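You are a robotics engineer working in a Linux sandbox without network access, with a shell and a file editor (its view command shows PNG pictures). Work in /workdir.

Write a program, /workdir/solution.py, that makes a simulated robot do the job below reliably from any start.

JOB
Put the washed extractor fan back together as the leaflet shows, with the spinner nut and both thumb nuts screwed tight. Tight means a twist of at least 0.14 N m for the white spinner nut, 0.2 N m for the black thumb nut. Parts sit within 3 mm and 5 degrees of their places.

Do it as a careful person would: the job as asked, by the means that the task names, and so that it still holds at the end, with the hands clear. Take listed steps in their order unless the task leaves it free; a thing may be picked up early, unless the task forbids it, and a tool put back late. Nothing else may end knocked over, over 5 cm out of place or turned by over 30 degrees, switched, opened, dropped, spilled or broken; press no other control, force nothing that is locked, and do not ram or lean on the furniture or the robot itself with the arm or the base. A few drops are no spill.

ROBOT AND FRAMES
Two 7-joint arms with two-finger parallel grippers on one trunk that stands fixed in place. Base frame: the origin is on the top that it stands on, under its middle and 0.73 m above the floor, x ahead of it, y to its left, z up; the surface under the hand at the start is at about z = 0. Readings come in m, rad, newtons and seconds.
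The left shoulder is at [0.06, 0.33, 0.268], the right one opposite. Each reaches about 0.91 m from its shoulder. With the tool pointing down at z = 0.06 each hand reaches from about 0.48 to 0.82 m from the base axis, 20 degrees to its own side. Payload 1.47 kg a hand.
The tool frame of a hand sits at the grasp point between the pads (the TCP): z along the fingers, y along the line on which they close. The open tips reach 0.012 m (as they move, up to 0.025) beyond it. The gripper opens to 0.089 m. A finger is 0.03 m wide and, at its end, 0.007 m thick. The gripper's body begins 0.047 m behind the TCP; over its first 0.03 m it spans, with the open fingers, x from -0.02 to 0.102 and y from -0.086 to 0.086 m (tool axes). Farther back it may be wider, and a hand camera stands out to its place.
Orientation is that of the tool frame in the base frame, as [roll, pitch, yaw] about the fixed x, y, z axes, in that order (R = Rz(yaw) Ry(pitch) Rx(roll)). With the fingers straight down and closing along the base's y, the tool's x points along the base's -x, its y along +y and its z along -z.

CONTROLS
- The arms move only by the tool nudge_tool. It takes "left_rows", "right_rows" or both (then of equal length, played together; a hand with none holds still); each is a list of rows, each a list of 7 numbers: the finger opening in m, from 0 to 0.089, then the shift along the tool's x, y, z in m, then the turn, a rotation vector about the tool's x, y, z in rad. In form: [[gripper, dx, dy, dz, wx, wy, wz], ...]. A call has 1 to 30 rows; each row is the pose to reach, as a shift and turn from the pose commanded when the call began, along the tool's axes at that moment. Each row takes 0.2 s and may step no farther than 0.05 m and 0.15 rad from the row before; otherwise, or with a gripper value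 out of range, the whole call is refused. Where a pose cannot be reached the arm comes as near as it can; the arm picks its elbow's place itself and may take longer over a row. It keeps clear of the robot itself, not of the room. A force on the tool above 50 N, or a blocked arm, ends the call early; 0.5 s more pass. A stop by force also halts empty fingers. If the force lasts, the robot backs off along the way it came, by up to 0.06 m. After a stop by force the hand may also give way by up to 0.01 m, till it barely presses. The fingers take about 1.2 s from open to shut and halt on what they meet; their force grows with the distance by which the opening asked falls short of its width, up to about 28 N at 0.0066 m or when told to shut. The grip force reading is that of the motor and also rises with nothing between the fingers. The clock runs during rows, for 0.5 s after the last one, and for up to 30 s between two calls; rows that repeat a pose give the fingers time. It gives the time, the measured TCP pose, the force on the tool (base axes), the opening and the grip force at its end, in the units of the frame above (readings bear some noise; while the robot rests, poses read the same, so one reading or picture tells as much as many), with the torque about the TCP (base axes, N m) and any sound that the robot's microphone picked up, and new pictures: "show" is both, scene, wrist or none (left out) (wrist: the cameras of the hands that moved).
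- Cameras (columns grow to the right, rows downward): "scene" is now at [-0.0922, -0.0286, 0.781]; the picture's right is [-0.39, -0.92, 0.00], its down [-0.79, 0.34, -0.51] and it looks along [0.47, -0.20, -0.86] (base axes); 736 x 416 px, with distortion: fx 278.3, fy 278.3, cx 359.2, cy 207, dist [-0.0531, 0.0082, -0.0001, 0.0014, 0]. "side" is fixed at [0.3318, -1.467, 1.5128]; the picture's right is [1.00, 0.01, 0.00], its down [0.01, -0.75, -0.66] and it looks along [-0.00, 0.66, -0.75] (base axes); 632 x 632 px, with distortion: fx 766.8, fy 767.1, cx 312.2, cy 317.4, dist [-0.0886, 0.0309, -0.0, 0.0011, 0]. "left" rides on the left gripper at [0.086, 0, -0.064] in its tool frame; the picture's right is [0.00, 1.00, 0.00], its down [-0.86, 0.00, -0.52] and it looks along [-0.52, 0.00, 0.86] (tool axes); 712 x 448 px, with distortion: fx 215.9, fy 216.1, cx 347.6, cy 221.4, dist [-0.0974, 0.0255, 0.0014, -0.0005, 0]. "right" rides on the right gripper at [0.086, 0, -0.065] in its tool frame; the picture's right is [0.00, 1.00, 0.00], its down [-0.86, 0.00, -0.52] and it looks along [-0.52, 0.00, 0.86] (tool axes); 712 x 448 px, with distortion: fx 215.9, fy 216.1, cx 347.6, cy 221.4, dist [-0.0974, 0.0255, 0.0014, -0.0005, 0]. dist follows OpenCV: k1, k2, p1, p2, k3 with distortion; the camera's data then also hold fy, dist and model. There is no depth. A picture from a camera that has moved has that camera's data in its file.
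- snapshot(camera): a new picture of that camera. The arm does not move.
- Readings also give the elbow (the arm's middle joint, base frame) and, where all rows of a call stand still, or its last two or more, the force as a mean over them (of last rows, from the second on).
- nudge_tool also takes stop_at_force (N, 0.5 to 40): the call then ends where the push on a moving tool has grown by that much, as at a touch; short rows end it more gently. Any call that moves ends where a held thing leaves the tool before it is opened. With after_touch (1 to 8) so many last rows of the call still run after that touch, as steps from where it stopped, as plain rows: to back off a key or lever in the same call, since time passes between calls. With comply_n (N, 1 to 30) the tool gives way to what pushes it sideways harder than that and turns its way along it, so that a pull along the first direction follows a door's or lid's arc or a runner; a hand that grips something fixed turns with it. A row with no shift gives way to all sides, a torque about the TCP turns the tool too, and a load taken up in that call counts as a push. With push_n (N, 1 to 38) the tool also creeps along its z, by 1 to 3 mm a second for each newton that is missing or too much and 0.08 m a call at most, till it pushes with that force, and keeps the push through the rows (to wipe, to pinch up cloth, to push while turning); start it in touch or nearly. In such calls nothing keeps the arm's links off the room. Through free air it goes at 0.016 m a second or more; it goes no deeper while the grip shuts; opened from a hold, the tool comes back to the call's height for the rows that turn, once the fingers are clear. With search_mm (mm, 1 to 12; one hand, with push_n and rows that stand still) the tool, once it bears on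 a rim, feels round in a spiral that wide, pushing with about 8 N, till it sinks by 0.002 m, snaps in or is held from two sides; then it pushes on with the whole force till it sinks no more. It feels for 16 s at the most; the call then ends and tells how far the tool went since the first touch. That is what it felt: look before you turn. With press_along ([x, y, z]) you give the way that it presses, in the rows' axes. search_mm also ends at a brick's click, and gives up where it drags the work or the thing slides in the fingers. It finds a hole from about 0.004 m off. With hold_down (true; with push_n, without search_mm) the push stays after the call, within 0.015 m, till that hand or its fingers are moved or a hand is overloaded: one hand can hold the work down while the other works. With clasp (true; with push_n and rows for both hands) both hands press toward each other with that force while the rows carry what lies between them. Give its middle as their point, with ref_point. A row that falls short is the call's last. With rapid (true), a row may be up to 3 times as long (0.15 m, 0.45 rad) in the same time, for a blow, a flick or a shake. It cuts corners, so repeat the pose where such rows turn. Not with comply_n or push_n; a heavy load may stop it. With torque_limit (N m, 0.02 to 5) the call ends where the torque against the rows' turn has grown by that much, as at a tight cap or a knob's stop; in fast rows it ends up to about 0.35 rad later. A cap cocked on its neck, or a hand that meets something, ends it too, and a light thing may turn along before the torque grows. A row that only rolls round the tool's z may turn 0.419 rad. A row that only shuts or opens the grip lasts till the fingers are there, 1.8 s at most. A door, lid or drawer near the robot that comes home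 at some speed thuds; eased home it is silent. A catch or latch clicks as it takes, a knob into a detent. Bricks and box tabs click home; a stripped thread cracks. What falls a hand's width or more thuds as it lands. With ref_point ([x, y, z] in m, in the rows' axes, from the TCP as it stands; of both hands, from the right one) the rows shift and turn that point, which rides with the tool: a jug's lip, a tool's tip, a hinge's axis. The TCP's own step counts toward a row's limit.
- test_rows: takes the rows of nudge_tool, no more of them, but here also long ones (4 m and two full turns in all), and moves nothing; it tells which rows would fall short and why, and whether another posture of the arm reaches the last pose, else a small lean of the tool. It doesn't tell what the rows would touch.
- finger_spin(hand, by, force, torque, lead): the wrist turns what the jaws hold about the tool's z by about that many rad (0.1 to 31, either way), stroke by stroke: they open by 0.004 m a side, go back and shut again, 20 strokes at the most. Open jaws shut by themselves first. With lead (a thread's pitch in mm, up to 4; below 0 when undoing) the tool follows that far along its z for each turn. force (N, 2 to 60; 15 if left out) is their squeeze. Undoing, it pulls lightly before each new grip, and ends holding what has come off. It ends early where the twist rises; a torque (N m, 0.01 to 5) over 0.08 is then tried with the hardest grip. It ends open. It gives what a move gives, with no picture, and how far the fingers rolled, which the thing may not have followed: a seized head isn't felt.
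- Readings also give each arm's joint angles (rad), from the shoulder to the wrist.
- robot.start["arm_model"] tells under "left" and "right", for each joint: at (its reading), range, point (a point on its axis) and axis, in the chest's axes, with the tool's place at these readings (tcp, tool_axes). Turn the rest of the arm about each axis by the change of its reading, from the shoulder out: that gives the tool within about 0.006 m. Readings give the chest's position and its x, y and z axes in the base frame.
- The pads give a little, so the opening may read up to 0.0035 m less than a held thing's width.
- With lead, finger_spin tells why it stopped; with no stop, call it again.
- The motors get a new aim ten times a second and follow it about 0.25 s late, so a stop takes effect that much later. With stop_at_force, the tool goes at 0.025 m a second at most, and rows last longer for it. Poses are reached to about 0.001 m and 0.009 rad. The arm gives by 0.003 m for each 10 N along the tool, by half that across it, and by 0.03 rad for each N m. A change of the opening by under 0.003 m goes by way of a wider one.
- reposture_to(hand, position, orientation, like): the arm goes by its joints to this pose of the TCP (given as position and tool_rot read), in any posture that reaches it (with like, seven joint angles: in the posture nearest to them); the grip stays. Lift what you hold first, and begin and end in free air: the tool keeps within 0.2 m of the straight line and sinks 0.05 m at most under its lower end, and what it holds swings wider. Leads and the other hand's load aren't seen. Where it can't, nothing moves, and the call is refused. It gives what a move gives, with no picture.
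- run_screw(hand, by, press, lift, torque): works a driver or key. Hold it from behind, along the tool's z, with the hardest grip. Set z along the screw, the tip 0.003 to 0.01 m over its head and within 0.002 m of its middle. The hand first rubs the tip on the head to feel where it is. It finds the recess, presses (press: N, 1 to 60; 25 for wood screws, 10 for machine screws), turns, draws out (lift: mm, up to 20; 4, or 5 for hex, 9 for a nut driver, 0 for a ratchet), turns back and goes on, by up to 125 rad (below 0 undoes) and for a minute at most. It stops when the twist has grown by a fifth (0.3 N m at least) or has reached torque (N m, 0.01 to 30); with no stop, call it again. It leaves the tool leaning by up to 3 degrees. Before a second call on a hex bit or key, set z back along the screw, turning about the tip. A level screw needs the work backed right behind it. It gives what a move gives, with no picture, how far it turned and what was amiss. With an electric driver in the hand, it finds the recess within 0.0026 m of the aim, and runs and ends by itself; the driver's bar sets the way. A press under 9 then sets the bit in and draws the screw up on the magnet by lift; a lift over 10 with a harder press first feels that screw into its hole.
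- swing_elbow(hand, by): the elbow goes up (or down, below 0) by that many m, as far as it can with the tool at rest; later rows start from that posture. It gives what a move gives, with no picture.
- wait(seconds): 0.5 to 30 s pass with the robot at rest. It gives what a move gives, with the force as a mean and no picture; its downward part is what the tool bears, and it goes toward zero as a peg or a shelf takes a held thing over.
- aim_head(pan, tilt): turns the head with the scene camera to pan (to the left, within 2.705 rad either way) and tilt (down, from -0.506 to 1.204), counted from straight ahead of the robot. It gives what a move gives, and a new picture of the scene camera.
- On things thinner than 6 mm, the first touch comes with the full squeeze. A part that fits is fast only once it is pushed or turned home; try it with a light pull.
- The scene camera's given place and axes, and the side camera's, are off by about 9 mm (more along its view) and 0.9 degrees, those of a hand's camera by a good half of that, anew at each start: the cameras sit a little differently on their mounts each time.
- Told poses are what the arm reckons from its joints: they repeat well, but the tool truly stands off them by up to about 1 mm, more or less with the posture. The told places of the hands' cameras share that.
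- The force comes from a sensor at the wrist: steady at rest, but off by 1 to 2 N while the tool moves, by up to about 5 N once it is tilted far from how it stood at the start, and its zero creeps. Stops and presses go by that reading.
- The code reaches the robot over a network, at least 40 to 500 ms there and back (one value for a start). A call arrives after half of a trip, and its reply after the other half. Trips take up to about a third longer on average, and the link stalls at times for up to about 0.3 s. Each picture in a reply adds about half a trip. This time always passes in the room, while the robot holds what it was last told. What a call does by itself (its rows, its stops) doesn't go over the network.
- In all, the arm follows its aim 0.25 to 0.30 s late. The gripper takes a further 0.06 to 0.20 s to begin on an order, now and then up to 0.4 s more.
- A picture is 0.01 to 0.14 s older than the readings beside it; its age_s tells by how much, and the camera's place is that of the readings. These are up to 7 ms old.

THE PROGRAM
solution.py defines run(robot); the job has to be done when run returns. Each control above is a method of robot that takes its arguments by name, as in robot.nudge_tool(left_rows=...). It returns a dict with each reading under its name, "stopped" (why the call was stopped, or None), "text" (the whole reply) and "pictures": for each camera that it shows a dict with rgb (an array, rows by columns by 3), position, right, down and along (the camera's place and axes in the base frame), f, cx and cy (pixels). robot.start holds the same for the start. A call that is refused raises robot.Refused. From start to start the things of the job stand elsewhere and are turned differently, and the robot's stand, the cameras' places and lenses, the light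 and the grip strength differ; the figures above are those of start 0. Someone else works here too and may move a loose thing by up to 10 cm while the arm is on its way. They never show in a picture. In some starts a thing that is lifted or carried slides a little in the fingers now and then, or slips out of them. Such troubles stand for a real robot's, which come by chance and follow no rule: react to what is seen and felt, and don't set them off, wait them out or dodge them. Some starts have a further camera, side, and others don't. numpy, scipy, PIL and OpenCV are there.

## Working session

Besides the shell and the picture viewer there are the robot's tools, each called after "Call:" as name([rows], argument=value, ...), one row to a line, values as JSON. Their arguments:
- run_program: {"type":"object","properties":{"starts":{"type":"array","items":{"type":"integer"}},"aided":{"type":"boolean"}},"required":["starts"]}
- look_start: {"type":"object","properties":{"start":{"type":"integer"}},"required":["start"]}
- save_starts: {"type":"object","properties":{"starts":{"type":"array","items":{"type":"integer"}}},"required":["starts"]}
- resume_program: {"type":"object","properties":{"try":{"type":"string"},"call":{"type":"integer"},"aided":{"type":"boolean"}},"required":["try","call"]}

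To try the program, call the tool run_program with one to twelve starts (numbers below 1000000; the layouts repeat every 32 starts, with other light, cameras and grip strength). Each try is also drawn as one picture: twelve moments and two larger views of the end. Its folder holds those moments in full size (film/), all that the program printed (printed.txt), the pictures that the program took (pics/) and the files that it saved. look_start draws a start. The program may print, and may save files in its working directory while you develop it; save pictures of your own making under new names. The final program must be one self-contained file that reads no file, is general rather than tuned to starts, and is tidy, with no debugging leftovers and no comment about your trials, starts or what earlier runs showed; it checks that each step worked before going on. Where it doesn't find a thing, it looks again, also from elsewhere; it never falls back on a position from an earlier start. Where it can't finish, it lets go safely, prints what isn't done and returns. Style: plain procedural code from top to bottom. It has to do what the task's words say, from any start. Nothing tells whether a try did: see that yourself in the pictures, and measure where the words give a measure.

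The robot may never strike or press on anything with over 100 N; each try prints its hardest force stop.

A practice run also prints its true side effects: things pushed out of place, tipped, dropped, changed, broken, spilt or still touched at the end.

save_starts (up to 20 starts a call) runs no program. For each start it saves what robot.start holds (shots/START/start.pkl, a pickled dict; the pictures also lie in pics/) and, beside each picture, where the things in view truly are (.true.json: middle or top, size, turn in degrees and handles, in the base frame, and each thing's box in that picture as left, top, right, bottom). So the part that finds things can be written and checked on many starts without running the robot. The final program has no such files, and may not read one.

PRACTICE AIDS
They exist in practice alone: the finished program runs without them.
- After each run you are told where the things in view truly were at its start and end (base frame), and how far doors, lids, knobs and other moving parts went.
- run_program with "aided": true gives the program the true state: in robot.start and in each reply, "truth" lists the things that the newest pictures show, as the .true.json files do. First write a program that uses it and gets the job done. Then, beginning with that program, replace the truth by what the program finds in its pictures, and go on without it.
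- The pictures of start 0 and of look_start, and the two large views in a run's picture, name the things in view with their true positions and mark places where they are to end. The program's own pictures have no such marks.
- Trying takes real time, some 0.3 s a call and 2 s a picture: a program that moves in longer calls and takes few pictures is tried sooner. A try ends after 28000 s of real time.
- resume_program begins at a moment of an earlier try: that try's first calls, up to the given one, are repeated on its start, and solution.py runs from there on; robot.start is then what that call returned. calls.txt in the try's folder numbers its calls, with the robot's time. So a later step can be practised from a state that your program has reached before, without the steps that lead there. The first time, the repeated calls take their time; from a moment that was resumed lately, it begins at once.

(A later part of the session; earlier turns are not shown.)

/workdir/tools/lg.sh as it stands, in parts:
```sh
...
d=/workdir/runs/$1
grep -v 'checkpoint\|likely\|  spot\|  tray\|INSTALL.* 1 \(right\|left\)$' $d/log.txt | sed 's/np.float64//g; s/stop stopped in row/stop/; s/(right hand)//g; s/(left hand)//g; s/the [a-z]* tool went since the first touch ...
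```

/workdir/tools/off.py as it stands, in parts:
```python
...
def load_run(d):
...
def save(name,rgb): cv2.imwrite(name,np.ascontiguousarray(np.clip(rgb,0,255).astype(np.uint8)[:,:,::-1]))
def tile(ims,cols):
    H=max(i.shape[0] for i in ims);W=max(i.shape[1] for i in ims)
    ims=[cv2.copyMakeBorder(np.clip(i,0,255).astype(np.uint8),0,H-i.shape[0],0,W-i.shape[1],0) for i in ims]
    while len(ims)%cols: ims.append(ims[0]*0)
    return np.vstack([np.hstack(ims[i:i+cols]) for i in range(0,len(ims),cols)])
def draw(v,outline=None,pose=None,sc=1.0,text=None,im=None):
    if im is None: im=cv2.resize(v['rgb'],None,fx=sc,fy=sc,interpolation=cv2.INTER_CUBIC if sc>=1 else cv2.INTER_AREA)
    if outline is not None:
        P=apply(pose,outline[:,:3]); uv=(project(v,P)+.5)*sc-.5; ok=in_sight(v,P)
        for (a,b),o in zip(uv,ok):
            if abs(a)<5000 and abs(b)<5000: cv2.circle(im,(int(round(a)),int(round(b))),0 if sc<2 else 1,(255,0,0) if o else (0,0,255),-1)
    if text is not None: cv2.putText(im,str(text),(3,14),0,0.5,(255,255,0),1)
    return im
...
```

```bash
cd /workdir; for s in 193 198; do echo == $s; grep -E 'FORCED|hover|fault|TROUBLE|shut|passed|set down|gauged|check |SKIPPED|lowered|pushed|searched|in hand' runs/040_start$s/log.txt | sed 's/np.float64//g; s/ M\[[^]]*\]//; s/ stop .*//; s/ grip [0-9.]*//; s/TROUBLE \([^[]*\).*/TROUBLE \1/; s/ c[0-9]* v/ v/; s/[(][(]/(/g; s/nominal \[[^]]*\]//; s/  */ /g' | cut -c1-150 | awk '/FORCED/{f=1} f' ; done
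```

```text
== 193
[209 v37] FORCED DROP [([356, -347], [11, 27], 0.0, 45)]
[215 v39] hover [ 317.2 -340.1 -0.3 -90. ] 0.93 truth [([318, -340], [4, 23], 0.0, 0)]
[222 v39] shut [ 317.3 -339.6 31.1 -90.1] F[ 0.2 -0.2 0.4] gap 4.1
[228 v40] in hand [ 0.2 -0.7 0. 0. 0. -0.2] 0 step 0.15 truth [([422, 49], [117, 136], 0.0, 0)]
[231 v40] lowered -0.4 [423.1 50.1 115.7 -90.1] F[ 0. -0.1 0.5] gap 4.1
[233 v41] check [0.7 0.2] [(0.4), (0.98)), (4.3), (0.19)), (16.2), (0.46))] truth [([423, 50], [89, 108], 0.0, 0)]
[235 v42] check [-0.9 -0.6] [(-0.7), (0.92)), (-0.7), (0.92)), (13.2), (0.22))] truth [([423, 50], [89, 108], 0.0, 0)]
[244 v44] hover [ 383. -339.9 4.1 -90. ] 0.98 truth [([384, -340], [4, 23], 0.0, 0)]
[249 v44] fault did not get down beside [ 384. -339.8 39.9 -90. ] F[0.2 0.1 1.7] gap 7.2
[251 v44] TROUBLE the fingers did not get down beside the slat 
[262 v46] hover [ 365. -339.1 -3.7 -90. ] 0.89 truth [([363, -340], [4, 23], 0.0, 16)]
[267 v46] fault did not get down beside [ 366. -339.2 40.2 -90. ] F[-0.7 0. 1.2] gap 7.2
[270 v46] TROUBLE the fingers did not get down beside the slat 
[276 v48] hover [ 295.1 -339.8 3.7 -90. ] 0.94 truth [([296, -340], [4, 23], 0.0, 0)]
[282 v48] shut [ 295.3 -339.6 31.5 -90.1] F[ 0. -0.2 0.3] gap 4.1
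[288 v49] in hand [ 0.2 -0.8 0. -0. -0. -0.1] 0 step 0.149 truth [([399, 50], [116, 135], 0.0, 0)]
[291 v49] lowered 0.1 [400.4 50.4 116.6 -90.1] F[ 0.1 -0.2 1.1] gap 4.1
[294 v50] check [-0.3 -0.6] [(-0.5), (1.0)), (-0.5), (1.0)), (16.6), (0.59))] truth [([401, 50], [89, 108], 0.0, 0)]
[296 v51] check [0.2 0.6] [(0.4), (0.92)), (0.4), (0.9)), (14.8), (0.28))] truth [([401, 50], [89, 108], 0.0, 0)]
[306 v53] hover [ 251. -340. 3.6 -89.9] 0.94 truth [([251, -340], [4, 23], 0.0, 0)]
[312 v53] shut [ 251.4 -335.6 34.8 -89.8] F[ 0.1 -0.2 0.5] gap 4.1
[318 v54] in hand [ 0. -0.6 -0. 0. 0. -0.1] 0 step 0.126 truth [([378, 49], [116, 135], 0.0, 0)]
[320 v54] lowered 6.8 [378.2 54.5 126.6 -90.4] F[-0.1 -0.4 0.3] gap 4.1
[322 v54] pushed 0.1 [378.9 55. 119.9 -90.4] F[-0.8 -1.4 4.8] gap 4.1
[325 v55] check [0.9 1.3] [(1.1), (0.92)), (1.1), (0.92)), (17.5), (0.31))] truth [([379, 51], [89, 108], 0.0, 0)]
[327 v56] check [-0.4 -1.9] [(-1.2), (0.73)), (-1.2), (0.73)), (12.7), (0.22))] truth [([379, 51], [89, 108], 0.0, 0)]
[335 v58] hover [ 383. -340. 4.1 -90. ] 0.94 truth [([384, -340], [4, 23], 0.0, 0)]
[340 v58] fault did not get down beside [ 384. -340.1 39.7 -89.9] F[-0.5 0. 2. ] gap 7.7
[343 v58] TROUBLE the fingers did not get down beside the slat 
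[351 v60] hover [ 383.1 -339.6 2.7 -90. ] 0.98 truth [([384, -340], [4, 23], 0.0, 0)]
[357 v60] shut [ 383.1 -334.3 38.8 -90.2] F[-0.2 0. 0.7] gap 4.1
[360 v60] TROUBLE the slat slipped out of the fingers 
[367 v63] hover [ 382.3 -339. 4.2 -90.1] 0.94 truth [([383, -339], [4, 23], 0.0, 0)]
[372 v63] fault did not get down beside [ 381.8 -338.9 40.4 -90.1] F[-0.5 -0.4 2. ] gap 7.7
[375 v63] TROUBLE the fingers did not get down beside the slat 
[383 v65] hover [ 382.5 -339.2 3.4 -90. ] 0.94 truth [([383, -339], [4, 23], 0.0, 0)]
[389 v65] shut [ 382.3 -334.3 39.1 -90. ] F[ 0.1 -0.1 0.2] gap 4.1
[395 v66] in hand [ 9. -0.7 0. 0. -0. 0.1] 0 step 0.534 truth [([356, 50], [116, 135], 0.0, 0)]
[397 v66] lowered 8.0 [356.8 65.5 132.1 -90.5] F[ 0. -0.1 0.2] gap 4.1
[399 v66] pushed 4.1 [356.5 65.3 128.3 -90.7] F[ 0.4 -0.8 3.3] gap 4.1
[401 v66] pushed 2.9 [356.7 65.6 127.1 -90.6] F[ 0. -1. 2.9] gap 4.1
[401 v66] TROUBLE the slat does not go into its place 
[405 v66] gauged -4.8 [478.4 64. 128.9 -90.3] F[ 0.1 -0.2 0. ] gap 4.1
[408 v67] in hand [ 9.2 -0.2 0. 0. 0. -0.1] 0 step 0.537 truth [([356, 61], [117, 143], 0.0, 2)]
[411 v67] lowered 0.3 [356.8 74.8 129.1 -90.3] F[0. 0. 0.4] gap 4.1
[414 v68] check [ 2.4 -1.4] [(0.5), (0.05)), (19.9), (0.15)), (21.4), (0.22))] truth [([379, 51], [89, 108], 0.0, 0)]
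[416 v69] check [-5.1 9. ] [(2.0), (0.19)), (7.3), (0.09)), (12.3), (0.09))] truth [([379, 51], [89, 108], 0.0, 0)]
[424 v71] hover [ 359.7 -340.1 2.5 -90.1] 0.94 truth [([360, -340], [4, 23], 0.0, 0)]
[429 v71] fault did not get down beside [ 360.4 -340.3 39.8 -90. ] F[-0.1 -0.2 0.3] gap 7.7
[432 v71] TROUBLE the fingers did not get down beside the slat 
[440 v73] hover [ 360.2 -339.7 2.5 -90. ] 0.96 truth [([361, -340], [4, 23], 0.0, 0)]
[446 v73] shut [ 360.3 -333.9 34.6 -89.9] F[ 0.7 -0.2 0.2] gap 4.1
[456 v74] FORCED DROP [([353, -340], [11, 19], 3.0, 77)]
[473 v78] hover [ 353. -340.1 11.7 93.4] 0.79 truth [([353, -340], [11, 19], 3.0, 77)]
[478 v78] shut [ 356.5 -385. 44.5 -86.7] F[-2.8 1.2 11.5] gap 7.2
[478 v78] fault did not close on [ 356.5 -385. 44.5 -86.7] F[-2.8 1.2 11.5] gap 7.2
[482 v78] TROUBLE the fingers did not close on the slat 
[498 v82] hover [ 367.2 -339.4 5.4 95.5] 0.77 truth [([366, -339], [4, 18], 6.0, 117)]
[501 v82] fault did not get down beside [ 363.6 -294.6 37.2 -84.5] F[ 0.4 -0.1 0.5] gap 27.6
[504 v82] TROUBLE the fingers did not get down beside the slat 
[523 v86] hover [ 367.5 -339.4 5.1 95.5] 0.84 truth [([367, -339], [4, 18], 5.0, 118)]
[528 v86] shut [ 371.6 -384.2 32.1 -84.4] F[ 0.4 -0.6 0. ] gap 4.1
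[528 v86] fault did not close on [ 371.6 -384.2 32.1 -84.4] F[ 0.4 -0.6 0. ] gap 4.1
[531 v86] TROUBLE the fingers did not close on the slat 
[538 v88] hover [ 366.1 -338.8 14.1 -84.4] 1.0 truth [([367, -339], [4, 23], 6.0, 180)]
[544 v88] shut [ 366.6 -339.4 41.8 -84.4] F[ 0.3 -0.3 0.3] gap 4.1
[549 v89] in hand [ 1. -0.8 0. -0. -0. -0.1] 0 step 0.154 truth [([334, 51], [105, 124], 0.0, 180)]
[553 v89] lowered 11.2 [335.1 50.5 127.9 -90.2] F[ 0.2 -0.4 0.9] gap 4.1
[555 v89] pushed 11.0 [335.2 51. 127.7 -90.1] F[0.2 0.4 2.7] gap 4.1
[555 v89] TROUBLE the slat does not go into its place 
[559 v89] gauged -13.1 [478.7 48.1 129.8 -90.6] F[ 0.3 -0.4 1. ] gap 4.1
[561 v90] in hand [ 1. 0.8 0. -0. 0. -0.3] 0 step 0.15 truth [([334, 50], [116, 135], 0.0, 179)]
[564 v90] lowered -0.1 [334.4 52.6 129.7 -89.9] F[ 0. -0.3 0.7] gap 4.1
[567 v91] check [ 0. -2.] [(-1.0), (0.91)), (-1.0), (0.91)), (15.1), (0.09))] truth [([334, 53], [89, 108], 0.0, 180)]
[568 v92] check [0. 2.7] [(1.4), (0.8)), (1.4), (0.8)), (14.4), (0.09))] truth [([334, 53], [89, 108], 0.0, 180)]
[588 v96] hover [ 335.9 -347.2 10.4 -92.7] 0.86 truth [([336, -347], [9, 17], -3.0, 99)]
[593 v96] shut [ 338.3 -302.2 32.3 -92.6] F[ 0.1 -0.3 0.2] gap 19.2
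[602 v97] FORCED DROP [([360, -336], [11, 15], -10.0, 90)]
[618 v101] hover [ 360. -336.3 11.1 80.1] 0.88 truth [([360, -336], [11, 15], -10.0, 90)]
[623 v101] shut [ 353. -380. 32.5 -100.2] F[ 0.1 -0.4 0.2] gap 18.7
[646 v102] shut [ 328.7 -148.2 193.3 -0.2] F[ 0.2 -0.5 1.6] gap 4.1
[648 v102] passed True [ 328.9 -148. 192.9 -0.2] F[ 0. -0.4 -0.3] gap 4.1
[661 v103] in hand [ 2.2 1. 0. 0. 0. -0.6] 0 step 0.097 truth [([311, 49], [115, 135], 179.0, 0)]
[666 v103] lowered 0.6 [312.9 53.3 116.5 -89.9] F[-0.4 -0.6 0.7] gap 4.1
[668 v104] check [ 0.6 -0.7] [(-0.0), (0.85)), (-0.0), (0.85)), (11.2), (0.32))] truth [([312, 52], [89, 108], 180.0, 0)]
[671 v105] check [-0.4 1.2] [(0.5), (0.59)), (0.4), (0.59)), (9.6), (0.15))] truth [([312, 52], [89, 108], 180.0, 0)]
== 198
[286 v43] FORCED DROP [([214, -592], [4, 19], -1.0, 129)]
[296 v45] hover [ 247.4 -590.1 1.2 -90.1] 0.94 truth [([246, -590], [4, 23], 0.0, 0)]
[303 v45] shut [ 247.9 -589.6 31.9 -89.9] F[-0.3 0.1 -0.2] gap 4.1
[310 v46] in hand [ 0.2 1.1 0. 0. 0. -0.1] 0 step 0.142 truth [([373, -201], [114, 134], 0.0, 0)]
[313 v46] lowered 0.0 [ 372.2 -201.8 116.9 -89.5] F[-0.2 -0.1 0.3] gap 4.1
[316 v47] check [ 1.2 -0.2] [(0.5), (0.96)), (0.5), (0.96)), (16.2), (0.41))] truth [([372, -202], [89, 108], 1.0, 0)]
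[319 v48] check [-0.8 -1.5] [(-1.2), (0.88)), (10.6), (0.08)), (16.4), (0.27))] truth [([372, -202], [89, 108], 1.0, 0)]
[331 v50] hover [ 314.3 -590.1 2.7 -90.1] 0.91 truth [([313, -590], [4, 23], 0.0, 0)]
[338 v50] shut [ 314.4 -590. 32.2 -89.9] F[-0.3 0.1 -0.1] gap 4.1
[344 v51] in hand [ 0.2 1. 0. 0. -0. -0.2] 0 step 0.139 truth [([351, -201], [116, 135], 1.0, 0)]
[350 v51] lowered 0.0 [ 349.8 -202.2 117.2 -89.5] F[-0.4 -0.1 0.3] gap 4.1
[353 v52] check [ 1. -0.1] [(0.4), (0.98)), (0.4), (0.94)), (16.5), (0.55))] truth [([350, -202], [89, 108], 0.0, 0)]
[356 v53] check [-0.4 0.7] [(0.2), (0.84)), (0.2), (0.84)), (11.0), (0.31))] truth [([350, -202], [89, 108], 0.0, 0)]
[367 v55] hover [ 292.5 -589.9 2.7 -90.1] 0.93 truth [([292, -590], [4, 23], 0.0, 0)]
[374 v55] shut [ 292.1 -589.9 31.6 -90. ] F[-0.3 -0.2 0.1] gap 4.1
[380 v56] in hand [ 0.2 1.1 0. 0. -0. -0.2] 0 step 0.156 truth [([329, -201], [115, 134], 0.0, 0)]
[384 v56] lowered -0.2 [ 328.1 -202.3 116.4 -89.6] F[0.2 0.1 0.7] gap 4.1
[387 v57] check [0. 0.3] [(0.2), (0.98)), (0.2), (0.92)), (12.3), (0.1))] truth [([328, -202], [89, 108], 0.0, 0)]
[390 v58] check [-0.2 1. ] [(0.4), (0.96)), (4.5), (0.28)), (16.8), (0.33))] truth [([328, -202], [89, 108], 0.0, 0)]
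[402 v60] hover [ 336.7 -590.1 2.7 -90. ] 0.94 truth [([336, -590], [4, 23], 0.0, 0)]
[409 v60] shut [ 336.1 -590.2 31.8 -90. ] F[ 0.1 0.1 -0.1] gap 4.1
[416 v61] in hand [-0.2 1.4 0. 0. -0. -0.1] 0 step 0.146 truth [([308, -202], [115, 135], 0.0, 0)]
[420 v61] lowered 1.2 [ 305.6 -202.4 118. -89.6] F[ 0.1 -0.1 0.2] gap 4.1
[423 v62] check [-0.2 0.7] [(0.3), (0.92)), (0.3), (0.92)), (11.2), (0.53))] truth [([306, -202], [89, 108], 0.0, 0)]
[425 v63] check [0.1 0.1] [(0.1), (0.98)), (0.1), (0.98)), (10.8), (0.16))] truth [([306, -202], [89, 108], 0.0, 0)]
[437 v65] hover [ 200.6 -589. 3.3 -89.9] 0.91 truth [([202, -590], [4, 23], 0.0, 16)]
[443 v65] fault did not get down beside [ 200.3 -589.5 39.7 -90.1] F[-0.2 -0.1 0.6] gap 6.7
[446 v65] TROUBLE the fingers did not get down beside the slat 
[460 v67] hover [ 200.9 -590.4 -0.3 -90. ] 0.93 truth [([202, -590], [4, 23], 0.0, 16)]
[468 v67] shut [ 200.6 -585.7 39.9 -89.6] F[ 1. -0.1 -0.1] gap 4.1
[484 v67] TROUBLE the right hand was stopped on its way (out of reach) 
[490 v67] gauged 0.5 [ 431.1 -199.3 124.4 -90.1] F[ 0.2 -0.3 0.7] gap 4.1
[492 v68] in hand [11. 1.5 0. 0. -0. -0.1] 0 step 0.624 truth [([284, -203], [117, 136], 0.0, 0)]
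[495 v68] lowered 8.4 [ 283.7 -187.2 132.8 -89.4] F[ 0. -0.1 -0.3] gap 4.1
[497 v68] pushed 4.5 [ 284.1 -186.6 129. -89.4] F[-0.2 0.1 3. ] gap 4.1
[499 v68] pushed 4.4 [ 283.9 -186.8 128.9 -89.4] F[0. 0.5 2.7] gap 4.1
[516 v68] searched 3.9 [ 286.3 -185.7 128.3 -88.7] F[-0.4 0.6 5.2] gap 4.1
[518 v68] pushed 4.1 [ 286.3 -186.7 128.5 -89.6] F[ 0.2 -0.1 3.4] gap 4.1
[535 v68] searched 4.0 [ 285.1 -184.4 128.4 -89. ] F[-1.2 -2. 7.4] gap 4.1
[537 v68] pushed 4.0 [ 285.1 -184.3 128.4 -89.1] F[-0.2 -0.7 4.1] gap 4.1
[537 v68] TROUBLE the slat does not go into its place 
[542 v68] gauged -1.3 [ 427.1 -185.7 125.7 -89.3] F[ 0.2 -0.2 -0.6] gap 4.1
[544 v69] in hand [ 7.5 -0.1 0. -0. 0. -0.2] 0 step 0.601 truth [([284, -190], [119, 139], 0.0, 1)]
[548 v69] lowered 5.4 [ 284.8 -177.7 131.2 -89.8] F[ 0.1 -0.2 -0.2] gap 4.1
[550 v69] pushed 1.6 [ 285.6 -176.4 127.7 -89.7] F[-0.7 -0.3 3.1] gap 4.1
[553 v70] check [-8.4 -6.3] [(-7.4), (0.22)), (11.5), (0.21)), (11.5), (0.21))] truth [([307, -200], [89, 108], 0.0, 0)]
[555 v71] check [8.4 8.3] [(8.3), (0.17)), (9.3), (0.15)), (8.6), (0.13))] truth [([307, -200], [89, 108], 0.0, 0)]
[578 v75] hover [ 218.6 -588.2 1.9 -91.6] 0.73 truth [([219, -591], [4, 19], -1.0, 129)]
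[583 v75] shut [ 219.8 -544.5 29.1 -91.9] F[0.2 0. 0. ] gap 4.1
[583 v75] fault did not close on [ 219.8 -544.5 29.1 -91.9] F[0.2 0. 0. ] gap 4.1
[587 v75] TROUBLE the fingers did not close on the slat 
[596 v77] hover [ 219. -602.7 0.6 -92.1] 0.93 truth [([218, -591], [4, 23], -2.0, 180)]
[604 v77] shut [ 218.9 -602.3 31.7 -91.8] F[ 0.1 -0.2 -0.3] gap 4.1
[614 v78] FORCED DROP [([215, -584], [11, 15], 7.0, 90)]
[634 v82] hover [ 215.5 -584.6 10.7 -83. ] 0.88 truth [([215, -584], [11, 15], 7.0, 90)]
[639 v82] shut [ 220.6 -629.7 32.6 -83. ] F[ 0.1 -0.1 -0.4] gap 19.2
[657 v83] shut [330.9 22.8 194.4 -0.5] F[-0.3 -0.5 0.8] gap 4.1
[660 v83] passed True [331. 22.7 194.8 -0.2] F[-0.1 -1.4 0.3] gap 4.1
[669 v84] in hand [-2.2 -0. 0. 0. -0. -0.4] 0 step 0.106 truth [([265, -198], [117, 136], 0.0, 0)]
[673 v84] lowered -0.0 [ 261.9 -200.8 117.7 -89.8] F[ 0.2 -0.8 1.8] gap 4.1
[676 v85] check [ 0.8 -0.4] [(0.2), (0.91)), (0.2), (0.89)), (12.3), (0.13))] truth [([262, -200], [89, 108], 0.0, 0)]
[678 v86] check [-0.2 0.3] [(0.0), (0.59)), (0.1), (0.59)), (14.0), (0.11))] truth [([262, -200], [89, 108], 0.0, 0)]
```

```bash
cd /workdir; cat tools/show.py; grep -E 'in hand' runs/040_start211/log.txt | cut -c1-170
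```

```text
import sys
exec(open('/workdir/tools/off.py').read())
run=sys.argv[1]; V=load_run(run)
idx=eval(sys.argv[2]) if len(sys.argv)>2 and sys.argv[2]!='-' else range(len(V))
sc=float(sys.argv[3]) if len(sys.argv)>3 else 1.0
cols=int(sys.argv[4]) if len(sys.argv)>4 else 2
crop=eval(sys.argv[5]) if len(sys.argv)>5 else None
ims=[]
for i in idx:
    v=dict(V[i])
    if crop: v['rgb']=v['rgb'][crop[1]:crop[3],crop[0]:crop[2]]
    ims.append(draw(v,sc=sc,text=f"{i} {v['tag']}"))
save('/workdir/v/a.png',tile(ims,cols))
[129 c65 v25]   in hand [ 0.1 -0.   0.1 -0.1 -0.3  0.1] 0.69 nominal [328.8  40.8 151.9  -0. ] truth [([329, 41], [152, 175], 0.0, 0)] gap 0.0339
[186 c87 v29]   in hand [-0.5  0.8 -0.  -0.  -0.  -0. ] 0 step 0.078 nominal [394.3 100.6 116.6 -89.9] truth [([395, 100], [117, 136], 0.0, 0)]
[229 c109 v34]   in hand [0.2 0.8 0.  0.  0.  0.2] 0 step 0.143 nominal [371.  100.  117.6 -89.4] truth [([372, 99], [117, 137], 1.0, 0)]
[301 c150 v42]   in hand [ 0.7  0.9  0.   0.  -0.   0.2] 0 step 0.141 nominal [349.3  99.8 115.  -89.4] truth [([351, 99], [115, 135], 0.0, 0)]
[335 c172 v47]   in hand [-3.   0.4  0.  -0.   0.   0.1] 0 step 0.148 nominal [328.6  98.9 116.9 -89.7] truth [([329, 101], [117, 136], 0.0, 0)]
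[376 c196 v52]   in hand [ 9.7  0.8  0.  -0.  -0.   0.2] 0 step 0.618 nominal [304.7  99.8 115.8 -89. ] truth [([306, 99], [116, 135], 1.0, 0)]
[449 c242 v60]   in hand [11.7  1.   0.  -0.   0.  -0.3] 0 step 0.637 nominal [285.4 101.2 117.4 -89.4] truth [([286, 99], [117, 143], 1.0, 2)]
[473 c259 v63]   in hand [-10.7   0.5   0.    0.   -0.    0.2] 0 step 0.164 nominal [285.9 100.9 116.5 -89.5] truth [([287, 111], [112, 140], 0.0, 3)]
[584 c315 v76]   in hand [ 1.   0.   0.   0.  -0.  -0.3] 0 step 0.119 nominal [263.3 100.6 114.5 -89.6] truth [([264, 100], [114, 134], 0.0, 0)]
```

```bash
cd /workdir; cat > /tmp/s1.py <<'EOF'
exec(open('/workdir/tools/off.py').read())
ims=[]
for run,i in (('040_start211',52),('040_start211',47),('040_start193',66),('040_start193',54),('040_start198',68),('040_start211',60)):
    V=load_run(run); v=dict(V[i]); v['rgb']=v['rgb'][150:448,200:500]; ims.append(draw(v,sc=1.6,text=f'{run} {i}'))
save('/workdir/v/a.png',tile(ims,3))
EOF
python3 /tmp/s1.py; grep -h -E 'choice' runs/040_start211/log.txt | cut -c1-140 | sed -n 4,10p
```

```text
[254 c120 v37]   choice 0.09 [ 313.5 -289.9    1.8  -89.6] [  0.    0.  -27.5   0.    0.    0. ] 0 of 34
[283 c139 v40]   choice 0.09 [ 291.9 -290.1    2.   -89.5] [  0.    0.  -27.5   0.    0.    0. ] 0 of 34
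[318 c161 v45]   choice 0.09 [ 341.8 -294.6   -3.3  -89.3] [  0.    0.  -27.5   0.    0.    0. ] 0 of 34
[356 c185 v50]   choice 0.6 [ 207.  -291.9    2.2  -89. ] [ -4.8   0.  -30.7   0.   30.1   0. ] 0 of 9
[401 c212 v55]   choice 0.43 [ 229.7 -291.4    1.4  -88.9] [ -4.1   0.  -30.6   0.   25.8   0. ] 0 of 16
[431 c231 v58]   choice 0.4 [ 240.6 -296.1    6.5  -94.4] [ -3.5   0.  -30.3  -0.   21.5   0. ] 0 of 18
[507 c276 v68]   choice 0.88 [ 324.6 -294.    12.4  -89.4] [-45.   0. -28.   0.   0.   0.] 0 of 40
```

View /workdir/v/a.png

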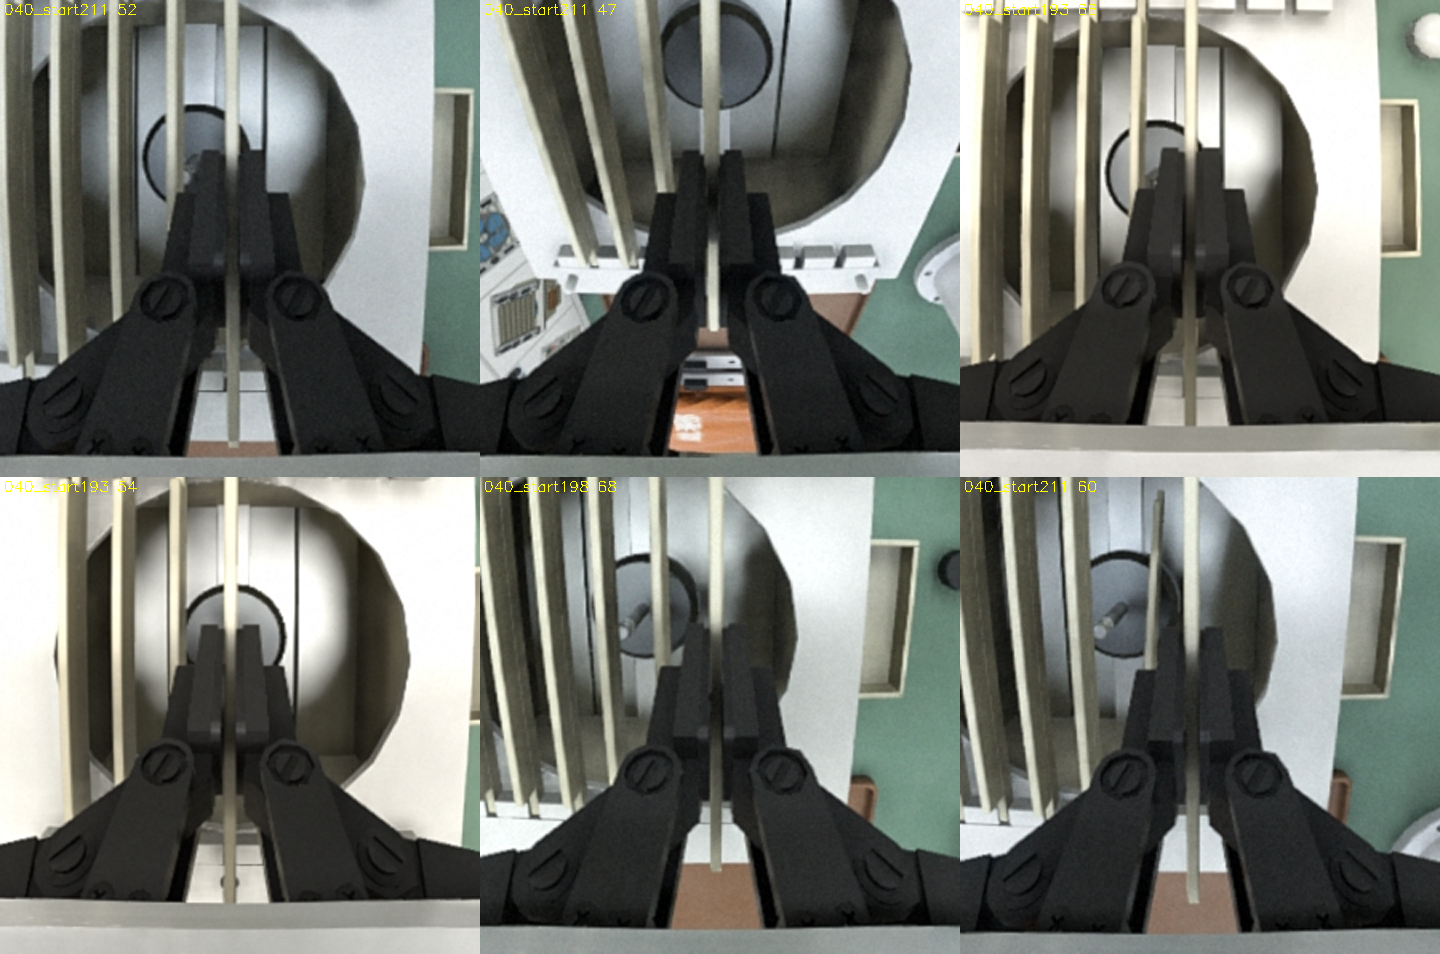

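```bash
cd /workdir; cat > /tmp/s1.py <<'EOF'
exec(open('/workdir/tools/off.py').read())
ims=[]
for run,i in (('040_start211',52),('040_start211',47),('040_start193',66),('040_start193',54),('040_start198',68),('040_start211',60)):
    V=load_run(run); v=dict(V[i]); v['rgb']=v['rgb'][0:200,250:450]; ims.append(draw(v,sc=2.2,text=f'{run} {i}'))
save('/workdir/v/a.png',tile(ims,3))
EOF
python3 /tmp/s1.py; grep -h -E 'in hand.*step' runs/03[3589]*/log.txt | sed 's/.*in hand \[ *//; s/\] 0 step/ /' | awk '{print $1, $7}' | sort -k2,2n | awk '{a[NR]=$0} END{for(i=1;i<=8;i++)printf "%s; ",a[i]; print ""; for(i=NR-14;i<=NR;i++)printf "%s; ",a[i]; print NR}'
```

```text
-0.2 ]; -0.2 ]; -0.2 ]; -0.2 ]; -0.2 ]; 0. ]; 0. ]; 0.2 ]; 
0.2 1.0; 0.2 1.0; 0.5 1.0; 0.5 1.0; 0.5 1.0; 0.5 1.0; 0.5 1.0; 0.7 1.0; 0.7 1.0; 0.7 1.0; 1. 1.0; 1. 1.0; 1. 1.0; 1. 1.0; 1.7 1.0; 375
```

View /workdir/v/a.png

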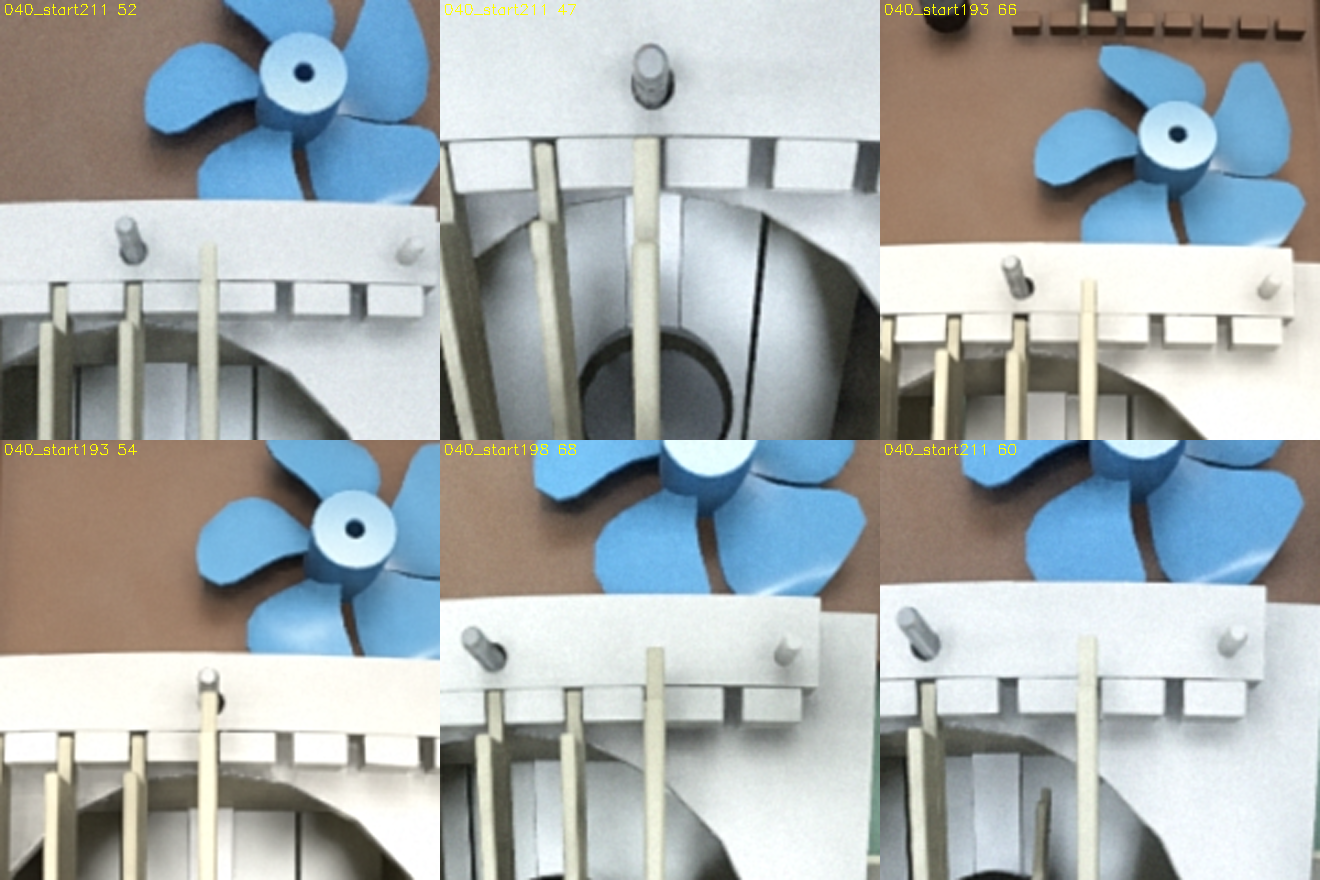

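```bash
cd /workdir; grep -E 'v6[0-5]\]' runs/040_start204/log.txt | grep -E 'spot|likely|choice' | sed 's/np.float64//g' | cut -c1-140; for s in 223 200 208; do echo == $s; grep -E 'FORCED|hover|fault|TROUBLE|shut|passed|set down|gauged|SKIPPED|in hand' runs/040_start$s/log.txt | sed 's/np.float64//g; s/ M\[[^]]*\]//; s/ F\[[^]]*\]//; s/ stop .*//; s/ grip [0-9.]*//; s/TROUBLE \([^[]*\).*/TROUBLE \1/; s/ c[0-9]* v/ v/; s/[(][(]/(/g; s/nominal \[[^]]*\]//; s/  */ /g' | cut -c1-130 | awk '/FORCED/{f=1} f' | grep -v -E 'hover.*\[4, 23\], -?[01].0, 0\)|step 0.1|shut.* 3[12].[0-9] -[89].*gap [34]\.' ; done
```

```text
[420 c233 v60]   spot slat 0.34 [ 247.8 -594.9   10.5   95.5] 0.91 0.62 kind0
[420 c233 v60]   spot slat 0.71 [ 269.  -583.6    8.4  -85.9] 0.73 0.62 kind0
[420 c233 v60]   spot slat 0.17 [ 248.8 -607.7    6.    95.5] 0.7 0.62 kind0
[420 c233 v60]   spot slat 0.16 [ 246.5 -580.9   10.5  -84.5] 0.68 0.62 kind0
[420 c233 v60]   spot slat 0.53 [ 271.5 -607.6   -9.4   94. ] 0.59 0.62 kind0
[420 c233 v60]   spot slat 0.51 [ 267.7 -568.8   11.3   93.7] 0.59 0.62 kind0
[420 c233 v60]   spot slat 0.08 [ 244.8 -563.    11.9  -84.5] 0.57 0.62 kind0
[420 c233 v60]   spot slat 0.46 [ 266.5 -537.2   -6.8  -86.1] 0.52 0.62 kind0
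[420 c233 v60]   spot slat 0.78 [ 267.4 -583.1    7.2  -85.9] 0.93 0.62 kind1
[420 c233 v60]   spot slat 0.36 [ 250.2 -594.8    6.4   95.5] 0.62 0.62 kind1
[420 c233 v60]   spot slat 0.57 [ 271.3 -599.9   10.    94.1] 0.59 0.62 kind1
[420 c233 v60]   spot slat 0.14 [ 245.  -580.3    8.1  -84.6] 0.64 0.62 kind1
[420 c233 v60]   spot slat 0.14 [ 247.7 -609.7    7.1  -84.4] 0.61 0.62 kind1
[420 c233 v60]   spot slat 0.53 [ 268.9 -567.8   12.1   94. ] 0.59 0.62 kind1
[420 c233 v60]   spot slat 0.08 [ 243.9 -562.8   20.9  -84.5] 0.54 0.62 kind1
[420 c233 v60]   spot slat 0.48 [ 264.2 -538.3   10.7  -86. ] 0.54 0.62 kind1
[424 c235 v60]   choice 1.06 [ 267.6 -583.6    4.   -86. ] [ 45.   0. -28.   0.   0.   0.] 0 of 32
[438 c243 v62]   spot slat 0.18 [ 291.1 -703.9  -54.8    0.4] 0.93 1.0 
[438 c243 v62]   spot slat 0.56 [ 350.5 -697.5  -37.4    0.5] 0.9 1.0 
[438 c243 v62]   spot slat 0.55 [ 317.3 -700.9  -46.7    0.5] 0.91 1.0 
[438 c243 v62]   spot slat 0.53 [ 361.9 -682.6    6.1    0.5] 0.9 1.0 
[438 c243 v62]   spot slat 0.13 [ 271.5 -708.3  -67.4    0.4] 0.94 1.0 
[438 c243 v62]   spot slat 0.47 [ 397.5 -699.6  -44.9    0.5] 0.9 1.0 
[438 c243 v62]   spot slat 0.04 [ 255.1 -708.9  -69.1    0.4] 0.93 1.0 
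[438 c243 v62]   spot slat 0.39 [ 255.6 -595.1    5.7   95.1] 0.56 0.62 
[440 c245 v63]   spot slat 0.56 [ 351.4 -698.8  -44.     0.5] 0.93 1.0 
[440 c245 v63]   spot slat 0.15 [ 294.9 -703.7  -58.6    0.3] 0.92 1.0 
[440 c245 v63]   spot slat 0.55 [ 312.7 -703.6  -58.7    0.4] 0.93 1.0 
[440 c245 v63]   spot slat 0.48 [ 366.5 -685.1    0.6    0.5] 0.81 1.0 
[440 c245 v63]   spot slat 0.06 [ 272.6 -704.   -59.2    0.4] 0.93 1.0 
[440 c245 v63]   spot slat 0.42 [ 387.7 -692.5  -24.4    0.5] 0.9 1.0 
[440 c245 v63]   spot slat 0.38 [ 256.6 -595.3    5.7   95.2] 0.56 0.62 
[440 c245 v63]   spot slat 0.37 [ 256.4 -706.1  -65.6    0.3] 0.92 1.0 
[440 c245 v63] likely slat []
[451 c247 v64]   spot slat 0.3 [ 249.4 -595.7   11.    95.2] 0.91 0.62 kind0
[451 c247 v64]   spot slat 0.25 [ 269.5 -583.1   10.5  -86.2] 0.41 0.62 kind0
[451 c247 v64]   spot slat 0.15 [ 248.1 -581.7   10.7  -84.8] 0.7 0.62 kind0
[451 c247 v64]   spot slat 0.09 [ 250.7 -609.8   10.8  -84.7] 0.7 0.62 kind0
[451 c247 v64]   spot slat 0.08 [ 246.1 -559.    10.   -84.8] 0.54 0.62 kind0
[451 c247 v64]   spot slat 0.48 [ 278.4 -615.3  -31.1   93.9] 0.54 0.62 kind0
[451 c247 v64]   spot slat 0.04 [ 271.2 -553.1  -16.2   94. ] 0.61 0.62 kind0
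[451 c247 v64]   spot slat 0.04 [ 270.  -528.4  -19.1  -85.8] 0.54 0.62 kind0
[451 c247 v64]   spot slat 0.36 [ 267.8 -582.8    7.   -85.9] 0.88 0.62 kind1
[451 c247 v64]   spot slat 0.31 [ 250.9 -595.4    6.7   95.2] 0.79 0.62 kind1
[451 c247 v64]   spot slat 0.13 [ 249.5 -610.5    6.8  -84.1] 0.45 0.62 kind1
[451 c247 v64]   spot slat 0.12 [ 271.5 -605.    -5.9  -85.7] 0.57 0.62 kind1
[451 c247 v64]   spot slat 0.11 [ 246.8 -581.1    7.3  -85.3] 0.41 0.62 kind1
[451 c247 v64]   spot slat 0.09 [ 266.7 -569.     7.2  -85.7] 0.62 0.62 kind1
[451 c247 v64]   spot slat 0.07 [ 263.2 -533.1   11.7  -85.6] 0.52 0.62 kind1
[451 c247 v64]   spot slat 0.06 [ 242.7 -555.6   30.4  -84.7] 0.45 0.62 kind1
[456 c250 v64]   choice 1.24 [ 268.3 -583.2    4.   -85.9] [-45.   0. -28.   0.   0.   0.] 1 of 32
== 223
[445 v53] FORCED DROP [([251, -385], [9, 17], -6.0, 96)]
[460 v55] fault did not get down beside [ 292.4 -390.5 39.9 -90.4] gap 7.1
[463 v55] TROUBLE the fingers did not get down beside the slat 
[491 v58] TROUBLE the slat does not go into its place 
[496 v58] gauged 0.5 [428.3 0.9 116.3 -90.6] gap 4.1
[525 v63] shut [ 335.8 -389.8 30.9 -90.2] gap 4.1
[537 v64] TROUBLE the slat does not go into its place 
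[541 v64] gauged -0.5 [427.6 1.2 116.4 -90.4] gap 4.1
[561 v69] hover [ 274.7 -375.9 4.7 -90.1] 0.81 truth [([271, -390], [4, 23], 0.0, 16)]
[567 v69] fault did not get down beside [ 275.1 -375.9 40.5 -90.1] gap 7.7
[570 v69] TROUBLE the fingers did not get down beside the slat 
[584 v71] fault did not get down beside [ 293.8 -390.6 39.6 -89.9] gap 6.8
[587 v71] TROUBLE the fingers did not get down beside the slat 
[610 v73] shut [ 293.3 -394.7 39.3 89.9] gap 4.1
[620 v74] in hand [16. 0.9 0. 0. -0. -0.2] 0 step 0.481 truth [([308, 1], [116, 135], 179.0, 0)]
[627 v74] TROUBLE the slat does not go into its place 
[631 v74] gauged -0.9 [428.5 19.9 125. -90.4] gap 4.1
[634 v75] in hand [12.5 -0.3 0. -0. 0. 0.3] 0 step 0.61 truth [([306, 17], [115, 138], 180.0, 1)]
[663 v79] hover [ 275.6 -389.2 3.7 -90. ] 0.85 truth [([272, -390], [4, 23], 0.0, 16)]
[669 v79] fault did not get down beside [ 275.6 -389. 41.3 -90.1] gap 7.7
[673 v79] TROUBLE the fingers did not get down beside the slat 
[688 v81] hover [ 275.7 -376.2 20. 90.1] 0.61 truth [([273, -390], [4, 23], 0.0, 16)]
[695 v81] shut [ 275.2 -381.4 51.2 90.1] gap 0.0
[695 v81] fault did not close on [ 275.2 -381.4 51.2 90.1] gap 0.0
[699 v81] TROUBLE the fingers did not close on the slat 
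[713 v83] hover [ 276.7 -390.7 -5.9 -89.9] 0.93 truth [([274, -390], [4, 23], 0.0, 16)]
[713 v83] TROUBLE the slat is no longer where it was 
[724 v85] hover [ 277.1 -376. 4.2 -89.9] 0.81 truth [([274, -390], [4, 23], 0.0, 16)]
[730 v85] fault did not get down beside [ 277.6 -376. 39.2 -89.9] gap 8.0
[733 v85] TROUBLE the fingers did not get down beside the slat 
[745 v87] hover [ 279.2 -375.2 14.1 -89.7] 0.83 truth [([276, -390], [4, 23], 0.0, 16)]
[752 v87] shut [ 279.1 -339.7 45. -89.5] gap 4.1
[759 v88] in hand [ 7.2 1.1 0. -0. 0. 0.1] 0 step 0.658 truth [([286, -12], [106, 125], -1.0, 0)]
[765 v88] TROUBLE the slat does not go into its place 
[769 v88] gauged -11.7 [428.5 42.6 131.6 -91. ] gap 4.1
[772 v89] in hand [ 7.7 0.3 0. 0. 0. -0.2] 0 step 0.645 truth [([285, -6], [117, 137], -1.0, 0)]
[802 v95] hover [ 261.2 -384.7 8.3 87. ] 0.79 truth [([259, -385], [4, 20], -3.0, 114)]
[808 v95] shut [ 258.1 -430.1 29.1 -92.9] gap 4.1
[808 v95] fault did not close on [ 258.1 -430.1 29.1 -92.9] gap 4.1
[811 v95] TROUBLE the fingers did not close on the slat 
[819 v97] hover [ 262.1 -385. 13.4 -93.1] 0.92 truth [([260, -385], [4, 23], -3.0, 180)]
[826 v97] shut [ 262.1 -385.1 40.6 -93. ] gap 4.1
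[837 v98] FORCED DROP [([246, -379], [4, 16], 5.0, 90)]
[856 v102] hover [ 246.9 -378.5 11.5 -84.4] 0.79 truth [([246, -379], [4, 16], 5.0, 90)]
[862 v102] shut [ 251.8 -423.4 33.1 -84.5] gap 19.2
[880 v103] shut [ 330.5 -195.2 192.3 0.6] gap 4.1
[884 v103] passed True [ 329.9 -196.6 194.5 0. ] gap 4.1
== 200
[248 v39] FORCED DROP [([281, -345], [11, 15], -7.0, 90)]
[341 v52] FORCED DROP [([388, -339], [4, 23], 0.0, 0)]
[400 v61] hover [ 332.7 -346.2 4.6 -85.3] 0.79 truth [([333, -347], [4, 20], 5.0, 115)]
[405 v61] shut [ 329.3 -300.3 29.1 -85.1] gap 18.9
[412 v61] TROUBLE the slat has turned over in the fingers 
[419 v61] set down [ 131.2 -105.9 2.4 72.4] [ 127.9 -152.5 25. 72.4] gap 3.6
[453 v65] hover [ 135.9 -106.3 -0.7 71.1] 0.91 truth [([135, -108], [0, 4], 161.0, 90)]
[459 v65] shut [150.9 -62.6 25. 71.1] gap 19.2
[478 v66] shut [ 330. -145.5 192.8 -0.1] gap 4.1
[481 v66] passed True [ 330. -145.3 192.3 -0.1] gap 4.1
[537 v74] hover [ 285.6 -344.7 2.5 83.4] 0.45 truth [([282, -345], [11, 15], -7.0, 90)]
[543 v74] shut [ 291.3 -299. 28.9 -96.6] gap 18.9
[555 v74] TROUBLE the right hand was stopped on its way (out of reach) 
[575 v75] shut [ 327.8 -151.3 196.9 -0.4] gap 4.1
[580 v75] passed True [ 328.2 -149. 194.2 -0.2] gap 4.1
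[600 v75] gauged -0.4 [476.5 52.2 116.7 -90. ] gap 4.1
== 208
[299 v59] FORCED DROP [([338, -597], [11, 30], 4.0, 0)]
[394 v72] TROUBLE the slat does not go into its place 
[399 v72] gauged -0.3 [ 480.2 -198.5 117. -90. ] gap 4.0
[458 v78] FORCED DROP [([245, -590], [3, 16], -8.0, 93)]
[467 v80] hover [ 337.3 -597. 12.3 -85.5] 0.83 truth [([338, -597], [11, 30], 4.0, 0)]
[475 v80] shut [ 337.4 -597. 39.4 -85.4] gap 4.0
[516 v87] hover [ 244.4 -587.5 6.2 -98.2] 0.43 truth [([245, -590], [3, 16], -8.0, 93)]
[522 v87] shut [ 253. -525.6 33. -98.5] gap 19.1
[532 v88] FORCED DROP [([265, -576], [4, 16], 17.0, 91)]
[552 v92] hover [ 264.4 -574.9 10.3 107.1] 0.73 truth [([265, -576], [4, 16], 17.0, 91)]
[558 v92] shut [ 277.5 -618.7 32.4 -72.8] gap 19.1
[580 v93] shut [330.7 24.5 191.9 -0.8] gap 4.3
[583 v93] passed True [330.6 22.8 193.3 -0.3] gap 4.0
```

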